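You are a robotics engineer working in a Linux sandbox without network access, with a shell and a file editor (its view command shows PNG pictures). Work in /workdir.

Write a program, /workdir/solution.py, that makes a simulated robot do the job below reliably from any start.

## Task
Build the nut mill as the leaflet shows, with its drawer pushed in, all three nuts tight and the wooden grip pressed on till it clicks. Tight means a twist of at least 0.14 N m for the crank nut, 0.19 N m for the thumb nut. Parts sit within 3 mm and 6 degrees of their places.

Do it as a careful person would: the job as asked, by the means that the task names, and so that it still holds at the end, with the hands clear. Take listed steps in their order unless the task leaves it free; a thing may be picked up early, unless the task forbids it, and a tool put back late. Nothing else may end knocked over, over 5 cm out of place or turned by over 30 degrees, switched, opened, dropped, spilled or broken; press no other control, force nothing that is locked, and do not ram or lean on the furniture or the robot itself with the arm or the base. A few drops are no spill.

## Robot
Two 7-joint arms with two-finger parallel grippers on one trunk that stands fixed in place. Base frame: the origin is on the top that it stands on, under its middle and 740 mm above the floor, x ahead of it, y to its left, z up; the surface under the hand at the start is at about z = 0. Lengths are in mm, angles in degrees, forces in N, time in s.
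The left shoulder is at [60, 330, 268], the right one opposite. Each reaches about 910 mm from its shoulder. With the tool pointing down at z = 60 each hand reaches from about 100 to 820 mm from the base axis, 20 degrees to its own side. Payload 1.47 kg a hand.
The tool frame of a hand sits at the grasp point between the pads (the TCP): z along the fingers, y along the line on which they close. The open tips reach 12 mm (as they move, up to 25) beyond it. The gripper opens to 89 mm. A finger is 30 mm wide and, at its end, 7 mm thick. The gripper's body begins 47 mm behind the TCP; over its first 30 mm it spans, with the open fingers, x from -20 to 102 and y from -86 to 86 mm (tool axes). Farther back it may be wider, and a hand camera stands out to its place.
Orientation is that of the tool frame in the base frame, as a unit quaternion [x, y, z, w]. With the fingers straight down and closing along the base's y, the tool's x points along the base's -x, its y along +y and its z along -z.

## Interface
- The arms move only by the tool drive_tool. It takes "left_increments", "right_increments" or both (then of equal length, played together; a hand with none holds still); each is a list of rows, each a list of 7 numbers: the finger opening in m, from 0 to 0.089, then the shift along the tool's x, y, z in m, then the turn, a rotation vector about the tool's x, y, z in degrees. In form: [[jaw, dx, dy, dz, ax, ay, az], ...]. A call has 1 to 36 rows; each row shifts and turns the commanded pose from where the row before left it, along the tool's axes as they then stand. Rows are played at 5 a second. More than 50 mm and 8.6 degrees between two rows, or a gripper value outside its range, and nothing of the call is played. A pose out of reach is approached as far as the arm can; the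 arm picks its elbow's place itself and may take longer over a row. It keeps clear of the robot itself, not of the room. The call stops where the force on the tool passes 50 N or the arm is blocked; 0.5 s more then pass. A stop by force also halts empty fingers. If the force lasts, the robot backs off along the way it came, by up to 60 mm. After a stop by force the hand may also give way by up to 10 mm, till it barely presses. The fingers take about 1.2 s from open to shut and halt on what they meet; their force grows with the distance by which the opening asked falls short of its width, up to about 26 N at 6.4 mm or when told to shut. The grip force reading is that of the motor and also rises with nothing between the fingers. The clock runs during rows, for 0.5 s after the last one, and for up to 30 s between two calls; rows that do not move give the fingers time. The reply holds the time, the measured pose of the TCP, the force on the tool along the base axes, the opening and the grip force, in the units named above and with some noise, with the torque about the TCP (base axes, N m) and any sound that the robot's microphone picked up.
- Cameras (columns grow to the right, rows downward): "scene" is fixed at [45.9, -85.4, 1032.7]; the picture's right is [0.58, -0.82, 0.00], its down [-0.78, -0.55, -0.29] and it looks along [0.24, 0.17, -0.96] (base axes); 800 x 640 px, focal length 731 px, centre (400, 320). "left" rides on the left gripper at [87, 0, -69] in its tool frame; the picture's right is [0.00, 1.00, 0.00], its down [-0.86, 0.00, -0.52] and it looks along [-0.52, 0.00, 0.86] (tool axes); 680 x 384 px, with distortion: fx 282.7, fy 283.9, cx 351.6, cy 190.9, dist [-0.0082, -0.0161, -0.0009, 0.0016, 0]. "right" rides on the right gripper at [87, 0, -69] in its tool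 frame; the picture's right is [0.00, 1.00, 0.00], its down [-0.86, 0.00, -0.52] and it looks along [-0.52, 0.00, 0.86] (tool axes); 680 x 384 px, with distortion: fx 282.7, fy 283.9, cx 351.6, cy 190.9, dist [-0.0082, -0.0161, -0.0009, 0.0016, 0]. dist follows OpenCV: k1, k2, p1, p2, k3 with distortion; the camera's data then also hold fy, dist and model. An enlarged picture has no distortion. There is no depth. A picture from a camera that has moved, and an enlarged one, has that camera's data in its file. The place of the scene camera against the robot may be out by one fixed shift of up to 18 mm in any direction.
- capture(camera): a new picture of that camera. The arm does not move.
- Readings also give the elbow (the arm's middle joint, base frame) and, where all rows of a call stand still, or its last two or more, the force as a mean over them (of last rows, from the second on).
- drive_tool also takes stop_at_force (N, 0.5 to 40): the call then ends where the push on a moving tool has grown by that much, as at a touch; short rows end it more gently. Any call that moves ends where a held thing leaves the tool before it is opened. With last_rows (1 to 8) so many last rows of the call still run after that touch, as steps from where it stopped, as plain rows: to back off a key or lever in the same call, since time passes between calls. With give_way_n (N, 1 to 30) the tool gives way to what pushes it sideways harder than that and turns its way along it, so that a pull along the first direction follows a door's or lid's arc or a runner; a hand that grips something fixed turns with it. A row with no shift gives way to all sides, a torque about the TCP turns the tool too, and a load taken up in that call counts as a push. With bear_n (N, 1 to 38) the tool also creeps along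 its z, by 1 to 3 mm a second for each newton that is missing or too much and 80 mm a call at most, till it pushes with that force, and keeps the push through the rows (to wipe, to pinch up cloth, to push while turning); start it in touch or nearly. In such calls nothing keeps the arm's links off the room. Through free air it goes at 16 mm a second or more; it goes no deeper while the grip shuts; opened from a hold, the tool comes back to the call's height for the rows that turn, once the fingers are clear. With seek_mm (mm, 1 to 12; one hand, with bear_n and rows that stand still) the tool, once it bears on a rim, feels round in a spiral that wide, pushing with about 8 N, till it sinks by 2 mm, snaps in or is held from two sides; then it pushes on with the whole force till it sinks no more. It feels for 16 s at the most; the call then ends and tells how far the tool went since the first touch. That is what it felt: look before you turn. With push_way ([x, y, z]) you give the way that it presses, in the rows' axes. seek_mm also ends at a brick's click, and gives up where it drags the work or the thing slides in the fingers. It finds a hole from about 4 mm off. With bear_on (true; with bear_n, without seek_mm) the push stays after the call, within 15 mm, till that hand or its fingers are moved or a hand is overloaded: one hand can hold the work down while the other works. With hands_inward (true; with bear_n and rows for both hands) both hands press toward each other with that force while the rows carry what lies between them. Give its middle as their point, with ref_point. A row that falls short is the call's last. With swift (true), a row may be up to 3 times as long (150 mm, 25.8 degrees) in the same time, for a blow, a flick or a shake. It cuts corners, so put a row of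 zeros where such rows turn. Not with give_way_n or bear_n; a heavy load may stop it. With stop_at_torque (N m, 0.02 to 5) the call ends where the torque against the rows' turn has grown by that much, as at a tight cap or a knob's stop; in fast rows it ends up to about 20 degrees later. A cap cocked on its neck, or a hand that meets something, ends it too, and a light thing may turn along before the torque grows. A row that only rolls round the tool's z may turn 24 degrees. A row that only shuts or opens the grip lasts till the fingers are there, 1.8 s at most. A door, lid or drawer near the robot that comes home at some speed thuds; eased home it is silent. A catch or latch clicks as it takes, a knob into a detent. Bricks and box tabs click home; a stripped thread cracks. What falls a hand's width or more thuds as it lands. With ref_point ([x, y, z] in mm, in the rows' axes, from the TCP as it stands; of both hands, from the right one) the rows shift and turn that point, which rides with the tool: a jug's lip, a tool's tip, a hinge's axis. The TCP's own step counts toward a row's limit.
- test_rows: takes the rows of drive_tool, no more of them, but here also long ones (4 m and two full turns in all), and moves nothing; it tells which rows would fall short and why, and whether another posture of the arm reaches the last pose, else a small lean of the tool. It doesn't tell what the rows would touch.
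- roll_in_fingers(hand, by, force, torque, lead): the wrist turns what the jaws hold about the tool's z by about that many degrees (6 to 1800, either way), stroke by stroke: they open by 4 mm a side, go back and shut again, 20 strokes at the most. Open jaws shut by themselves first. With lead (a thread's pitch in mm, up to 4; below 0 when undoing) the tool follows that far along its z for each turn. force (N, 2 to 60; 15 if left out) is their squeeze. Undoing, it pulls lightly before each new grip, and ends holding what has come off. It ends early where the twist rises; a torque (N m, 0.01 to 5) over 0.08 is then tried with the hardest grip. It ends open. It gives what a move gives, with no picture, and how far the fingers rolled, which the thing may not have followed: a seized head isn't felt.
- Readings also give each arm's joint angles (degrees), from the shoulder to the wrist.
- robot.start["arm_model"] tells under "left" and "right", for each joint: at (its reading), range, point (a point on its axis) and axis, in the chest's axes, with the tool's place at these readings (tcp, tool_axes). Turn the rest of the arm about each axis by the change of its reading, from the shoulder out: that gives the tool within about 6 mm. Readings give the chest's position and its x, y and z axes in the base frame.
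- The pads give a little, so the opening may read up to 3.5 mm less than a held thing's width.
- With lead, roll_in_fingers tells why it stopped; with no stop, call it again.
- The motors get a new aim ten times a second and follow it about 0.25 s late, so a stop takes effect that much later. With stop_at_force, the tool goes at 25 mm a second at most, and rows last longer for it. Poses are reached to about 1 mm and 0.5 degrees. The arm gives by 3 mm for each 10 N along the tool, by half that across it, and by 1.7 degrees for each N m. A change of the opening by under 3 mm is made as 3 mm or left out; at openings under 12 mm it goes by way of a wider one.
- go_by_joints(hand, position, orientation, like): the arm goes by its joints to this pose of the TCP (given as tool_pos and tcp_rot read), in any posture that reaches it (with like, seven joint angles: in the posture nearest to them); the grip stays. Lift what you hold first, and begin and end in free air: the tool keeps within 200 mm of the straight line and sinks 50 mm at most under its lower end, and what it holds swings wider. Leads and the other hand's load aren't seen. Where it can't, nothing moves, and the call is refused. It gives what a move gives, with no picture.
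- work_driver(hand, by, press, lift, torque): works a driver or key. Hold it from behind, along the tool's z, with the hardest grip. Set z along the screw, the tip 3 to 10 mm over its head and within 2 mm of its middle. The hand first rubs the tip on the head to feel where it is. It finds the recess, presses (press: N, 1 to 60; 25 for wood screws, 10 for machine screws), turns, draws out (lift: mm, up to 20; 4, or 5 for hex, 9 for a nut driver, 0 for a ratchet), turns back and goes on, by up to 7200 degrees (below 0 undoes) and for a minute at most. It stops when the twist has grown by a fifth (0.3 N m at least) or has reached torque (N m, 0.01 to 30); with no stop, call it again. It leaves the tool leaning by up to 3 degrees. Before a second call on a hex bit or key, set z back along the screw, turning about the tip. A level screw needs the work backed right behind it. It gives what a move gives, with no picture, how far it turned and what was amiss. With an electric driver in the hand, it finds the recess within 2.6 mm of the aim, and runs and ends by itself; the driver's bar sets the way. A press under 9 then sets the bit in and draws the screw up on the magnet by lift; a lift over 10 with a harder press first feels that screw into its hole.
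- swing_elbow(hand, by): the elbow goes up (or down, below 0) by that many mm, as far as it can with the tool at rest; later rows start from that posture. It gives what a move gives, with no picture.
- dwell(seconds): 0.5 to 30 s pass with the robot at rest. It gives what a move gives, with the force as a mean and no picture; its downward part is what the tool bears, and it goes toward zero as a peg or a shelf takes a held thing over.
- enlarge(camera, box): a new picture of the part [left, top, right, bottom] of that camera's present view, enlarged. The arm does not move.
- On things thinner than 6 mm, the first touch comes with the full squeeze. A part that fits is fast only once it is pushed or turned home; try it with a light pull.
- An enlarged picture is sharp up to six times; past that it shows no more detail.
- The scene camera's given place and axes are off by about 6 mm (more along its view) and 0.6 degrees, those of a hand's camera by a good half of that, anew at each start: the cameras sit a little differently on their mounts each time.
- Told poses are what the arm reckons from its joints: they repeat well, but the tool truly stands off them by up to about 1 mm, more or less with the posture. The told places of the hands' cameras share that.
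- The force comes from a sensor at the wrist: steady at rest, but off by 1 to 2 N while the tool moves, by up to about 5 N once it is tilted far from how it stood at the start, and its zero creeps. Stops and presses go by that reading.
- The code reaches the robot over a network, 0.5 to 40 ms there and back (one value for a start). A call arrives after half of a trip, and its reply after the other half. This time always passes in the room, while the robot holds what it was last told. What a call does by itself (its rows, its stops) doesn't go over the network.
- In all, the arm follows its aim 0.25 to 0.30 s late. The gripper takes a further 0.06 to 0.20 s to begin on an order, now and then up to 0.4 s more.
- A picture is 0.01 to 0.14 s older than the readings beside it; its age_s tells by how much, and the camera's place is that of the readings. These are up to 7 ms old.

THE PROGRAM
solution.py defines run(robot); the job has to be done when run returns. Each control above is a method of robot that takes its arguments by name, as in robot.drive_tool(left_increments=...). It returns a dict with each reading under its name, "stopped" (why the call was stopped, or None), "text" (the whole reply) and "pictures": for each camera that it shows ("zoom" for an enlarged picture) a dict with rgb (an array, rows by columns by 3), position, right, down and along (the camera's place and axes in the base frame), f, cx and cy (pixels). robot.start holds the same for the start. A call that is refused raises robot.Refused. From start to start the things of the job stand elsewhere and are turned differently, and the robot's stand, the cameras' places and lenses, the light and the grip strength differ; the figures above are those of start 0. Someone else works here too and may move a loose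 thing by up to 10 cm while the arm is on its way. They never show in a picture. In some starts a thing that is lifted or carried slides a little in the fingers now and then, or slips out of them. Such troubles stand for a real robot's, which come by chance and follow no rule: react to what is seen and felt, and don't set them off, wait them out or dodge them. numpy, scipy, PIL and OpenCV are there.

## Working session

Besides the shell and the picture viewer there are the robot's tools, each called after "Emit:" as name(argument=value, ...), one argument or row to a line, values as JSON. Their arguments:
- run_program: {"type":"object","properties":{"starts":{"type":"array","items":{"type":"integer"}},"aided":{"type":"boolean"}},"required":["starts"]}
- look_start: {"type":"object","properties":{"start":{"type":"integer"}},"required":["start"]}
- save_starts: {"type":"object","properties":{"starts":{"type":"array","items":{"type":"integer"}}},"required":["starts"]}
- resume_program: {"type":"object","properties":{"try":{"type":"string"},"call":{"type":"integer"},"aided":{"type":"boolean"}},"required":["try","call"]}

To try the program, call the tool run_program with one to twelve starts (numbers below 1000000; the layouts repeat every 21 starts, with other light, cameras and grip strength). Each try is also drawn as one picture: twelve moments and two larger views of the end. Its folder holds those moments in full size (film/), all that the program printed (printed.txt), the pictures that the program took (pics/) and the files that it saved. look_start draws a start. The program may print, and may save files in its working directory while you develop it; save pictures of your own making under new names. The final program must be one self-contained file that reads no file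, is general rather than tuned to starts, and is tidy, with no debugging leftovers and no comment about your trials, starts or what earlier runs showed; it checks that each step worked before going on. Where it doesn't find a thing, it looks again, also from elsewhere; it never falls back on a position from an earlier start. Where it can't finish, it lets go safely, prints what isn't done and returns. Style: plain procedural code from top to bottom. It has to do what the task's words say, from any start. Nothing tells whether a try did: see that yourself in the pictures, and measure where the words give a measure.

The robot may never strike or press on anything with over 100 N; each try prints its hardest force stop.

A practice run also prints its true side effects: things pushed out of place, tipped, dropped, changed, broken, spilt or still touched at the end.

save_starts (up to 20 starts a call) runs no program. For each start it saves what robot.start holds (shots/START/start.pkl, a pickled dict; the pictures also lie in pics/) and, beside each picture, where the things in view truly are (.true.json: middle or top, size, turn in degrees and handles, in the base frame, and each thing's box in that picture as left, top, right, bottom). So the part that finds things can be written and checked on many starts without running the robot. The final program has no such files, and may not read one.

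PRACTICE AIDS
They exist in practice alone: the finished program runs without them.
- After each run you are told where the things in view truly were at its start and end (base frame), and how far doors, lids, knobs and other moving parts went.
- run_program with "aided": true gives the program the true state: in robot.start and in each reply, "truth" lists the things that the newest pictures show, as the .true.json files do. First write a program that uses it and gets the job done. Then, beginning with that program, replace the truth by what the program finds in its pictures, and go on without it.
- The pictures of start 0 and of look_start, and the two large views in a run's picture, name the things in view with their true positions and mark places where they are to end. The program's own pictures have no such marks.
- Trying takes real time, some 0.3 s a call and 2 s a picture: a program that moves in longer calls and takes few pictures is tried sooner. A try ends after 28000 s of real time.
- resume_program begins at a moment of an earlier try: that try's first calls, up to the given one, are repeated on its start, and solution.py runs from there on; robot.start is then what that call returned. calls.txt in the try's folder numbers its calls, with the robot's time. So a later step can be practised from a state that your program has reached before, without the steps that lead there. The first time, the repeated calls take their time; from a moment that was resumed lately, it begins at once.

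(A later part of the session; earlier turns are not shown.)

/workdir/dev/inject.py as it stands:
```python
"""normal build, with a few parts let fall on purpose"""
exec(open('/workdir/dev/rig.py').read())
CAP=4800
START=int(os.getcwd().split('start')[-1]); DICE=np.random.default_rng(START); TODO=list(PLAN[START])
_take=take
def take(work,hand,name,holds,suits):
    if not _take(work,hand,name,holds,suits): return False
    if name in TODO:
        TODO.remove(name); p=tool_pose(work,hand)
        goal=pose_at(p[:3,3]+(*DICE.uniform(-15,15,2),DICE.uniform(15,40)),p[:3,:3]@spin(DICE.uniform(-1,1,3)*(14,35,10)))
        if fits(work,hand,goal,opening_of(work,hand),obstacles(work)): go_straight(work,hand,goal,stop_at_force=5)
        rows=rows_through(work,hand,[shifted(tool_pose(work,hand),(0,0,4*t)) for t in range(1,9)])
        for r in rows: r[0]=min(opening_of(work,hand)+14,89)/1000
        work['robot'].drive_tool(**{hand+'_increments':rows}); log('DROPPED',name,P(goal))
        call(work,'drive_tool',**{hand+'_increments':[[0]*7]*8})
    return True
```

```bash
cd /workdir; ls runs | tail -20; wc -l src/*; cat solution.py
```

```text
040_start57
040_start58
041_start58
042_start43
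042_start46
042_start47
042_start48
042_start49
042_start50
042_start54
042_start55
043_start64
043_start67
043_start68
043_start69
043_start70
043_start71
043_start75
043_start76
dry
    11 src/00_head.py
    67 src/10_geometry.py
   142 src/20_shapes.py
   134 src/25_parts.py
   145 src/30_fitting.py
    57 src/35_colours.py
   111 src/40_hands.py
    61 src/43_things.py
   343 src/45_routes.py
   169 src/50_looking.py
   328 src/55_finding.py
   170 src/58_survey.py
   319 src/60_handling.py
   180 src/70_siting.py
   506 src/80_steps.py
  2743 total
PLAN={64:['shaft','thumb nut 1'],67:['bar','crank nut'],68:['drawer','spacer 2','bush'],69:['ring','crank','collar'],70:['hopper','thumb nut 2'],71:['shaft','bar','grip'],75:['spacer 1','crank nut'],76:['ring','thumb nut 1','collar']}
exec(open('/workdir/dev/inject.py').read())
```

```bash
cd /workdir; cat src/80_steps.py
```

```text
# ---------------------------------------------------------------------------------------------
# The steps of the leaflet
# ---------------------------------------------------------------------------------------------

# For each part: where its foot ends in the mill's axes, the height of what it has to pass over,
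# and what it is aimed at.
SEATS = {
    'drawer': ((0, -19.5, 10), 85, 'body'),
    'ring': ((0, 0, 63.9), 70, 'body'),
    'shaft': ((0, 0, 57), 88, 'body'),
    'hopper': ((0, 0, 70), 181, 'ring'),
    'spacer 1': ((-POST_X, 0, 64), 146, 'post'),
    'spacer 2': ((POST_X, 0, 64), 146, 'post'),
    'bar': ((0, 0, 124), 181, 'body'),
    'thumb nut 1': ((-POST_X, 0, 134), 146, 'post'),
    'thumb nut 2': ((POST_X, 0, 134), 146, 'post'),
    'bush': ((0, 0, 134), 181, 'tip'),
    'collar': ((0, 0, 144), 181, 'tip'),
    'crank': ((0, 0, 159.5), 181, 'tip'),
    'crank nut': ((0, 0, 170), 181, 'tip'),
    'grip': ((CRANK_THROW, 0, 169), 192, 'pin'),
}
# The things that those guides belong to.
OWNERS = {'body': 'body', 'ring': 'ring', 'post': 'body', 'tip': 'shaft', 'pin': 'crank'}
# How far above its seat the hand lets a part go: spacers slide the last of the way, beside the
# hopper's rim, and nuts are screwed down.
LET_GO_ABOVE = {'spacer': 13, 'thumb nut': 10, 'crank nut': 7, 'grip': 1}
# The thread's pitch and the twist that a nut is tightened with.
THREADS = {'thumb nut': (1.25, 0.3), 'crank nut': (1.0, 0.23)}
STROKE = 150
NUT_GAPE = 35
CRANK_YAW = -45
REGRIPS = 5
# Shifts and turns that are tried in turn where a part does not go down.
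NUDGES = ((0, 0, 0), (0.9, 0, 12), (-0.9, 0, -12), (0, 0.9, 24), (0, -0.9, -24), (0, 0, 36), (0, 0, -36), (0, 0, 45))


def note_built(work, name, pose):
    work['things'][name] = {'on': 'body', 'seat': inverse(pose_of(work, 'body')) @ pose, 'doubt': 0}


def slide_in(work, hand):
    """Carries the held drawer into the slot, as far as the fingers can go; tells whether it got there."""
    before, inside = (pose_of(work, 'body') @ pose @ hold_on(work, 'drawer') for pose in DRAWER_WAY)
    if push_to(work, hand, before, 4) > 2:
        rise(work, hand, 60)
        if has_slid(work, hand, 'drawer'):
            return False
        raise RuntimeError('something lies before the slot')
    for aside in (0, 1.2, -1.2, 2.4, -2.4):
        shift = pose_of(work, 'body')[:3, 0] * aside
        settle(work, hand, shifted(before, shift))
        if has_slid(work, hand, 'drawer'):
            rise(work, hand, 60)
            return False
        short = push_to(work, hand, shifted(inside, shift), 6)
        show(work, hand, 'drawer short %.1f' % short)
        if short < 8:
            return True
        go_straight(work, hand, shifted(before, shift), 8)
    raise RuntimeError('the drawer does not enter the slot')


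def insert_drawer(work):
    hand = work['builder']
    site_mill(work)
    mill, cloud = pose_of(work, 'body'), obstacles(work, ['drawer'])

    def suits(hold):
        return drawer_hold_suits(work, mill, hold, cloud)

    for _ in range(REGRIPS):
        fetch(work, 'drawer', suits)
        way = [mill @ pose @ hold_on(work, 'drawer') for pose in DRAWER_WAY]
        if not carry_over(work, hand, 'drawer', [shifted(way[0], 75 * UP), *way]):
            raise RuntimeError('there is no way to carry the drawer')
        if not has_slid(work, hand, 'drawer') and slide_in(work, hand):
            return let_go(work, hand, 'drawer', pose_of(work, 'drawer'))
        set_down(work, hand, 'drawer', suits)
    raise RuntimeError('the drawer keeps sliding in the fingers')


def push_drawer(work):
    """Pushes the drawer home by its knob."""
    hand = work['builder']
    for force in (5, 8):
        mill, cloud = pose_of(work, 'body'), obstacles(work)
        work['jaw'][hand] = 0
        starts = [start for y in (-160, -138) for start in ranked(pushing_poses(y), lambda pose: awkwardness(work, hand, mill @ pose, 0, cloud, 50))]
        start = next((pose for pose in starts if travel(work, hand, shifted(mill @ pose, 45 * UP), [mill @ pose])), None)
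        if start is None or push_to(work, hand, mill @ start, 4) > 3:
            del work['things']['drawer']
            raise RuntimeError('the fingers do not get before the drawer')
        home = shifted(start, (0, -86 - start[1, 3], 0))
        push_to(work, hand, mill @ home, force)
        show(work, hand, 'pushed ' + P(inverse(mill) @ tool_pose(work, hand)))
        go_straight(work, hand, mill @ shifted(home, (0, -26, 0)), 8)
        note_built(work, 'drawer', mill @ pose_at(SEATS['drawer'][0]))
        rise(work, hand, 100)
        set_jaw(work, hand, 60)
        expect(work, hand, 'body', 5, 2.5)
        if not measure(work, hand, 'drawer', 8):
            break
        log('   drawer at', P(work['things']['drawer']['seat']))
        if abs(work['things']['drawer']['seat'][1, 3] - SEATS['drawer'][0][1]) < 2:
            return
    del work['things']['drawer']
    raise RuntimeError('the drawer is not seen all the way in')


def in_slot(work):
    """Whether the drawer has entered its slot; one that is seen nowhere is looked for there."""
    if 'drawer' not in work['things']:
        return True
    pose = inverse(pose_of(work, 'body')) @ pose_of(work, 'drawer')
    return abs(pose[0, 3]) < 8 and -112 < pose[1, 3] < 0 and abs(yaw_of(pose)) < 15


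def fit_drawer(work):
    if not in_slot(work):
        insert_drawer(work)
    note_built(work, 'drawer', pose_of(work, 'body') @ DRAWER_WAY[1])
    push_drawer(work)
    work['kept free'] = np.zeros((0, 4))


def base_for(work, name):
    """The axes that the part's seat is told in, as far as they are known now."""
    owner = pose_of(work, OWNERS[SEATS[name][2]])
    return flat_pose(*owner[:2, 3], 0, yaw_of(owner))


def seats_for(work, name):
    """The poses in which the part may sit."""
    yaws = {'bar': (0, 180), 'crank': (0, 90, 180, 270)}.get(name, ANY_WAY)
    return [base_for(work, name) @ flat_pose(*SEATS[name][0], yaw) for yaw in yaws]


def guide_of(work, name):
    """The shape and the pose of what the part is aimed at, and the things that may hide it."""
    place, _, guide = SEATS[name]
    if guide == 'body':
        return form_of(work, 'body'), pose_of(work, 'body'), neighbours(work, 'body')
    others = [(shape_of(other), pose_of(work, other)) for other in (*riders(work, 'body'), name) if other != OWNERS[guide]]
    return SHAPES[guide], pose_of(work, OWNERS[guide]) @ flat_pose(place[0] * (guide == 'post'), 0), others


def peek_poses(work, hand, name, over):
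    """Poses near the given one from which the hand's camera sees the guide past the held part, the best first."""
    form, pose, others = guide_of(work, name)
    fingers, in_hand = shape(finger_blocks(opening_of(work, hand))), work['things'][name]['in hand']
    others, cloud = [thing for thing in others if thing[0] is not shape_of(name)], obstacles(work)

    def cost(tool):
        view = dict(camera_of(work, hand, tool), screens=[(fingers, tool), (shape_of(name), tool @ in_hand)])
        shown = len(visible_edges(form, pose, view, others)[0]) + 1
        strain = awkwardness(work, hand, tool, opening_of(work, hand), cloud, load=load_of(work, hand))
        # The crank sags, so the height of its pin is in doubt.
        slant = angle_between(view['pose'][:3, 3] - middle_of(form, pose), UP) * (name == 'grip')
        return np.linalg.norm(tool[:3, 3] - over[:3, 3]) / 130 - np.log(shown) + strain / 5 + slant / 15

    ahead = np.cross(UP, over[:3, 1])
    return ranked([shifted(over, up * UP + aside * over[:3, 1] - back * ahead)
                   for up in (6, 40, 95) for aside in (0, 30, -30) for back in (0, 60, 120)], cost)


def aim(work, hand, name):
    """Measures where the part has to go."""
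    guide = SEATS[name][2]
    if guide == 'body':
        return expect(work, hand, guide, 4, 2.5)
    form, rough, others = guide_of(work, name)
    reach, swing = 8 if guide == 'pin' else 4, 20 * (name == 'crank')
    views = [look(work, hand, corners(form, rough, reach + 5))]
    pose, match = find_near(form, rough, views, reach, swing, others, LEVEL_PLAY * (1, 1, 1, 1, 1, swing / 10))
    log('   aim', guide, P(pose), 'moved', (pose - rough)[:3, 3], '%.1f' % wrap(yaw_of(pose) - yaw_of(rough)), '%.2f' % match)
    if match < 0.2:
        raise RuntimeError(f'the {OWNERS[guide]} is not where it was')
    note_pose(work, OWNERS[guide], pose @ inverse(rough) @ pose_of(work, OWNERS[guide]))


def carry_over(work, hand, name, way):
    """Brings the held part to the first pose of its way, and measures its guide; tells whether it could."""
    if not any(travel(work, hand, pose, way) for pose in peek_poses(work, hand, name, way[0])[:2]):
        return False
    log('   peek', way[0][:3, :3].T @ (tool_pose(work, hand) - way[0])[:3, 3])
    aim(work, hand, name)
    return travel(work, hand, way[0], way[1:])


def lower_onto(work, hand, name, seat, height):
    """Lowers the held part, feeling for its seat; gives the seat, or None if the part has to be gripped anew."""
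    low, cloud, clear = LET_GO_ABOVE.get(kind_of(name), 0), obstacles(work), seat[2, 3] + height
    for x, y, yaw in NUDGES if name == 'crank' else NUDGES[:5]:
        turn, slid = turned((0, 0, yaw * (name == 'crank'))), has_slid(work, hand, name)
        goal = seat @ pose_at((x, y, low)) @ turn @ hold_on(work, name)
        if slid and ('nut' in name or not fits(work, hand, goal, opening_of(work, hand) + 9, cloud)):
            break
        settle(work, hand, shifted(goal, (height - low) * UP))
        short = push_to(work, hand, shifted(goal, -2 * UP * (kind_of(name) != 'spacer')), 4 if 'nut' in name or name == 'grip' else 7) - 2
        show(work, hand, 'down %s short %.1f' % (name, short))
        if short < 2:
            return seat @ turn
        height = low + short + 3
        rise(work, hand, 3)
    rise(work, hand, clear - pose_of(work, name)[2, 3])
    return None


def stroke_from(pose):
    """The poses through which the tool turns in a stroke at a nut."""
    return [pose @ turned((0, 0, angle)) for angle in (0, STROKE / 2, STROKE)]


def put_on(work, name):
    """Fetches a part and lowers it onto its seat, still holding it; gives the seat."""
    hand, ((_, _, z), top, _) = work['builder'], SEATS[name]
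    low, height = LET_GO_ABOVE.get(kind_of(name), 0), top + 10 - z
    cloud = obstacles(work, [name])

    def at_seat(seat, hold):
        return stroke_from(shifted(seat @ hold, low * UP))[:3 if 'nut' in name else 1]

    def cost(seat, hold):
        later = min(fork_cost(work, 'pin', seat, cloud), 10) if name == 'crank' else 0
        return later + max(awkwardness(work, hand, pose, gape_for(name, hold), cloud, height - low) for pose in at_seat(seat, hold))

    def suits(hold):
        return hold[2, 0] > -0.1 and any(np.isfinite(cost(seat, hold)) for seat in seats_for(work, name))

    for _ in range(REGRIPS):
        fetch(work, name, suits)
        work['tried'].add(name)
        hold, base = hold_on(work, name), base_for(work, name)
        for seat in ranked(seats_for(work, name), partial(cost, hold=hold))[:6]:
            if carry_over(work, hand, name, [shifted(seat @ hold, height * UP), *at_seat(seat, hold)]):
                reached = lower_onto(work, hand, name, base_for(work, name) @ inverse(base) @ seat, height)
                if reached is not None:
                    return reached
                break
        set_down(work, hand, name, suits)
    raise RuntimeError(f'the {name} does not get to its seat')


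def seen_seated(work, hand, name, seat):
    """The part's pose on or above its seat, if the hand's camera shows it there."""
    form, others = shape_of(name), things_near(work, seat[:3, 3], name)
    views = [look(work, hand, corners(form, seat, 12))]
    shifts = [z * UP + aside * tool_pose(work, hand)[:3, 1] for z in np.arange(-3, 14, 0.5) for aside in np.arange(-2, 2.1, 0.5)]
    pose = sweep(form, [seat], views, np.array(shifts), 0.7, others)[0]
    play = np.array([0.3, 0.3, 1, 4, 4, 4] if name == 'crank' else [0.3, 0.3, 1, 0, 0, 0])
    pose, match = fit(form, pose, views, play, others=others)
    log('   seated', name, (pose - seat)[:3, 3], 'tilt %.1f' % tilt_of(pose), '%.2f' % match, '%.2f' % colour_match(kind_of(name), pose, views))
    return pose if match * colour_match(kind_of(name), pose, views) > 0.2 else None


def find_on_mill(work, name, seats):
    """Looks for the part on those seats, from where the builder is and then from other sides."""
    hand = work['builder']
    out = bearing(pose_of(work, 'body')[:3, 3] - work['shoulder'][hand])
    for roll in (None, 0, 100, -100):
        for seat in seats:
            if roll is None or go_to_see(work, hand, corners(shape_of(name), seat), out + roll, (0, 0, 60)):
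                pose = seen_seated(work, hand, name, seat)
                if pose is not None:
                    return pose
    work['things'].pop(name, None)
    raise RuntimeError(f'the {name} is not to be seen')


def lost_on_the_way(work, name):
    """Whether the part has been in the builder's hand and is now seen nowhere on the table."""
    return name in work['tried'] and name not in work['things']


def fit_part(work, name):
    hand = work['builder']
    if name == 'grip':
        work['heard'] = ''
        find_crank(work)
        note_pose(work, 'crank', flat_pose(*pose_of(work, 'crank')[:2, 3], 158, yaw_of(pose_of(work, 'crank'))))
    seats = seats_for(work, name)[:4 if name == 'crank' else 1]
    if not lost_on_the_way(work, name):
        seats = [put_on(work, name)]
        let_go(work, hand, name, seats[0])
    pose = find_on_mill(work, name, seats)
    if pose[2, 3] > seats[0][2, 3] + 2.5:
        note_pose(work, name, pose)
        raise RuntimeError(f'the {name} stands too high')
    note_built(work, name, pose if name == 'crank' else seats[0])


def fork(work, part, opening):
    """Sets the helper's fingers on both sides of the crank's pin or grip and shuts them to that opening, if it can."""
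    helper, cloud = other_hand(work['builder']), obstacles(work, ['crank', 'grip'])
    work['jaw'][helper] = FORKS[part][-1]
    for _, pose in forks(work, part, pose_of(work, 'crank'), cloud):
        if travel(work, helper, pose @ pose_at((0, 0, -50)), [pose]):
            settle(work, helper, pose @ pose_at((0, 0, -40)), 0.5)
            short = push_to(work, helper, pose, 4)
            show(work, helper, 'fork short %.1f' % short)
            if short < 6:
                set_jaw(work, helper, opening)
                return True
            go_straight(work, helper, pose @ pose_at((0, 0, -50)))
    return False


def unfork(work, part):
    helper = other_hand(work['builder'])
    set_jaw(work, helper, FORKS[part][-1])
    go_straight(work, helper, tool_pose(work, helper) @ pose_at((0, 0, -50)))
    park(work, helper)


def screw_down(work, name):
    """Turns the nut under the builder's fingers till it is tight."""
    hand, (pitch, torque) = work['builder'], THREADS[kind_of(name)]
    start, lowest = tool_pose(work, hand), (pose_of(work, name) @ upright_holds(name, 0)[0])[2, 3]
    for _ in range(32):
        stopped = call(work, 'roll_in_fingers', hand=hand, by=STROKE, lead=pitch, torque=torque)['stopped']
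        work['jaw'][hand] = opening_of(work, hand)
        show(work, hand, 'rolled %s' % joints_of(work, hand))
        if stopped:
            break
        start[2, 3] = max(tool_pose(work, hand)[2, 3], lowest)
        settle(work, hand, start, 0.6)
    pose = seen_seated(work, hand, name, pose_of(work, name))
    if pose is None:
        del work['things'][name]
        raise RuntimeError(f'the {name} is not seen on its thread')
    if 'rose to the torque' not in (stopped or '') or pose[2, 3] > SEATS[name][0][2] + 2:
        raise RuntimeError(f'the {name} does not get down and tight')


def find_crank(work):
    """Looks which way the crank points."""
    hand, form, others = work['builder'], SHAPES['crank'], neighbours(work, 'crank')
    hub = pose_of(work, 'crank')[:3, 3]
    out, circle = bearing(hub - work['shoulder'][hand]), hub + rim(95, 20)[:, :3]
    for roll in (0, 100, -100):
        if go_to_see(work, hand, circle, out + roll, (-50, 0, 80)):
            views = [look(work, hand, circle)]
            poses = [flat_pose(*hub, yaw) @ turned((0, sag, 0)) for yaw in range(0, 360, 3) for sag in (0, 6)]
            pose = sweep(form, poses, views, level_grid(3, 1.5), 1.5, others)[0]
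            pose, match = fit(form, pose, views, np.array([0.5, 0.5, 0.5, 1, 1, 2]), others=others)
            log('   crank', P(pose), '%.2f' % match)
            if match * colour_match('crank', pose, views) > 0.2:
                turn = flat_pose(*hub, yaw_of(pose)) @ inverse(flat_pose(*hub, yaw_of(pose_of(work, 'crank'))))
                for name in ('shaft', 'grip') if built(work, 'grip') else ('shaft',):
                    note_pose(work, name, turn @ pose_of(work, name))
                return note_pose(work, 'crank', pose)
    raise RuntimeError('the crank is not to be seen')


def turn_crank(work, turn):
    """Turns the crank by its grip, or by its pin as long as that is bare."""
    hand, crank = work['builder'], pose_of(work, 'crank')
    tips, width = (188, 26) if built(work, 'grip') else (174, 8)
    spots = [carry(flat_pose(*crank[:2, 3], 0, yaw_of(crank) + angle), (CRANK_THROW, 0, tips))
             for angle in np.linspace(0, turn, int(abs(turn) / 4) + 2)]
    cloud, opening = obstacles(work, ['grip', 'crank']), width + 12
    arcs = [[holding_pose(spot, width, heading, 0) for spot in spots] for heading in ANY_WAY]
    work['jaw'][hand] = opening
    for arc in ranked(arcs, lambda arc: max(awkwardness(work, hand, pose, opening, cloud) for pose in arc[::4] + arc[-1:]))[:4]:
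        if travel(work, hand, shifted(arc[0], 45 * UP), arc[::4] + arc[-1:]):
            if push_to(work, hand, arc[0], 4) > 3:
                raise RuntimeError('something is in the way of the fingers at the crank')
            set_jaw(work, hand, 0)
            drive(work, hand, [shifted(pose, 2 * UP) for pose in arc[1:] + arc[-1:]], stop_at_force=12)
            show(work, hand, 'turned %.0f' % turn)
            set_jaw(work, hand, opening)
            rise(work, hand, 50)
            return find_crank(work)
    raise RuntimeError('there is no way to turn the crank')


def ready_crank(work, part):
    """Turns the crank to where the helper can get at its pin or grip, unless it stands well and has not been tried there."""
    find_crank(work)
    cloud, crank = obstacles(work, ['crank', 'grip', *loose_parts(work)]), pose_of(work, 'crank')

    def cost(turn):
        bother = abs(turn) / 200 if turn else 3 if (part, 'forked') in work['tried'] else -2.5
        return fork_cost(work, part, flat_pose(*crank[:2, 3], 0, yaw_of(crank) + turn), cloud) + bother

    turn = min(sorted(range(-180, 180, 20), key=abs), key=cost)
    work['tried'].add((part, 'forked'))
    if turn:
        turn_crank(work, turn)


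def return_to_nut(work, name):
    """Sets the open fingers round a nut that stands on its thread."""
    hand = work['builder']
    strokes, cloud = [stroke_from(pose_of(work, name) @ hold) for hold in upright_holds(name, 0)], obstacles(work, [name])
    work['jaw'][hand] = NUT_GAPE
    strokes = ranked(strokes, lambda stroke: max(awkwardness(work, hand, pose, NUT_GAPE, cloud, 45) for pose in stroke))
    if not any(travel(work, hand, shifted(stroke[0], 45 * UP), stroke) for stroke in strokes[:4]):
        raise RuntimeError(f'there is no way to the {name}')
    push_to(work, hand, shifted(tool_pose(work, hand), -41 * UP), 4)


def fit_nut(work, name):
    hand = work['builder']
    if lost_on_the_way(work, name):
        seats = seats_for(work, name)[:1]
        find_on_mill(work, name, seats)
        note_built(work, name, seats[0])
    if name == 'crank nut':
        ready_crank(work, 'pin')
    if built(work, name):
        return_to_nut(work, name)
    else:
        note_built(work, name, put_on(work, name))
    try:
        if name == 'crank nut' and not fork(work, 'pin', 13):
            raise RuntimeError('the crank cannot be held')
        screw_down(work, name)
    finally:
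        set_jaw(work, hand, NUT_GAPE)
        rise(work, hand, 45)
        if name == 'crank nut' and opening_of(work, other_hand(hand)) < 20:
            unfork(work, 'pin')


def press_from_above(work, force):
    """Presses on the grip's head with the shut fingers; the arm and the crank give a good way under that."""
    hand, cloud = work['builder'], obstacles(work, ['grip'])
    poses = [holding_pose((*pose_of(work, 'grip')[:2, 3], 194), 0, heading, 0) for heading in ANY_WAY]
    work['jaw'][hand] = 0
    for pose in ranked(poses, lambda pose: awkwardness(work, hand, pose, 0, cloud, 40))[:4]:
        if travel(work, hand, shifted(pose, 34 * UP), [pose]):
            short = push_to(work, hand, shifted(pose, -force * UP), force)
            show(work, hand, 'pressed %.1f' % short)
            return rise(work, hand, 40)


def press_grip(work):
    """Squeezes the grip onto its pin, with a finger under the crank; if that brings no click, presses it from above."""
    ready_crank(work, 'grip')
    park(work, work['builder'])
    if fork(work, 'grip', 0):
        call(work, 'dwell', seconds=1.5)
        show(work, other_hand(work['builder']), 'pinched')
        unfork(work, 'grip')
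    for force in (18, 32):
        if 'snap' not in work['heard']:
            press_from_above(work, force)
    if 'snap' not in work['heard']:
        point_crank(work)
        raise RuntimeError('the grip does not click')


def point_crank(work):
    """Turns the crank to where the leaflet shows it."""
    find_crank(work)
    for _ in range(4):
        turn = wrap(yaw_of(pose_of(work, 'body')) + CRANK_YAW - yaw_of(pose_of(work, 'crank')))
        if abs(turn) < 2:
            return
        turn_crank(work, turn)
    raise RuntimeError('the crank does not stay where it is turned to')


STEPS = [('fitting the drawer', fit_drawer)]
STEPS += [(f'fitting the {name}', partial(fit_nut if 'nut' in name else fit_part, name=name)) for name in PARTS[1:]]
STEPS += [('pressing the grip on', press_grip), ('turning the crank to its place', point_crank)]


def make_safe(work):
    """Lifts the hands clear, and leaves what they hold on the table."""
    for hand in HANDS:
        if tool_pose(work, hand)[2, 3] < 250:
            push_to(work, hand, shifted(tool_pose(work, hand), 70 * UP), 15)
    for hand in HANDS:
        name = held_by(work, hand)
        if name:
            has_slid(work, hand, name)
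            set_down(work, hand, name)


def attempt(work, step, *arguments):
    """Does a step and tells whether it worked."""
    try:
        step(work, *arguments)
        return True
    except Exception as mishap:
        print(f'At {work["readings"]["time"]:.0f} s: {mishap}.')
        log('MISHAP', mishap if isinstance(mishap, RuntimeError) else traceback.format_exc())
        checkpoint(work, 'mishap%d' % work['calls'])
        return False


def run(robot):
    work, done, tries = begin(robot), 0, 0
    while done < len(STEPS) and tries < 5:
        tries += 1
        if attempt(work, survey):
            while done < len(STEPS) and attempt(work, STEPS[done][1]):
                done, tries = done + 1, 1
                checkpoint(work, 'step%d' % done)
        attempt(work, make_safe)
    for hand in HANDS:
        attempt(work, park, hand)
    print('Not done: ' + ', '.join(what for what, _ in STEPS[done:]) if done < len(STEPS) else 'The nut mill is built.')
```

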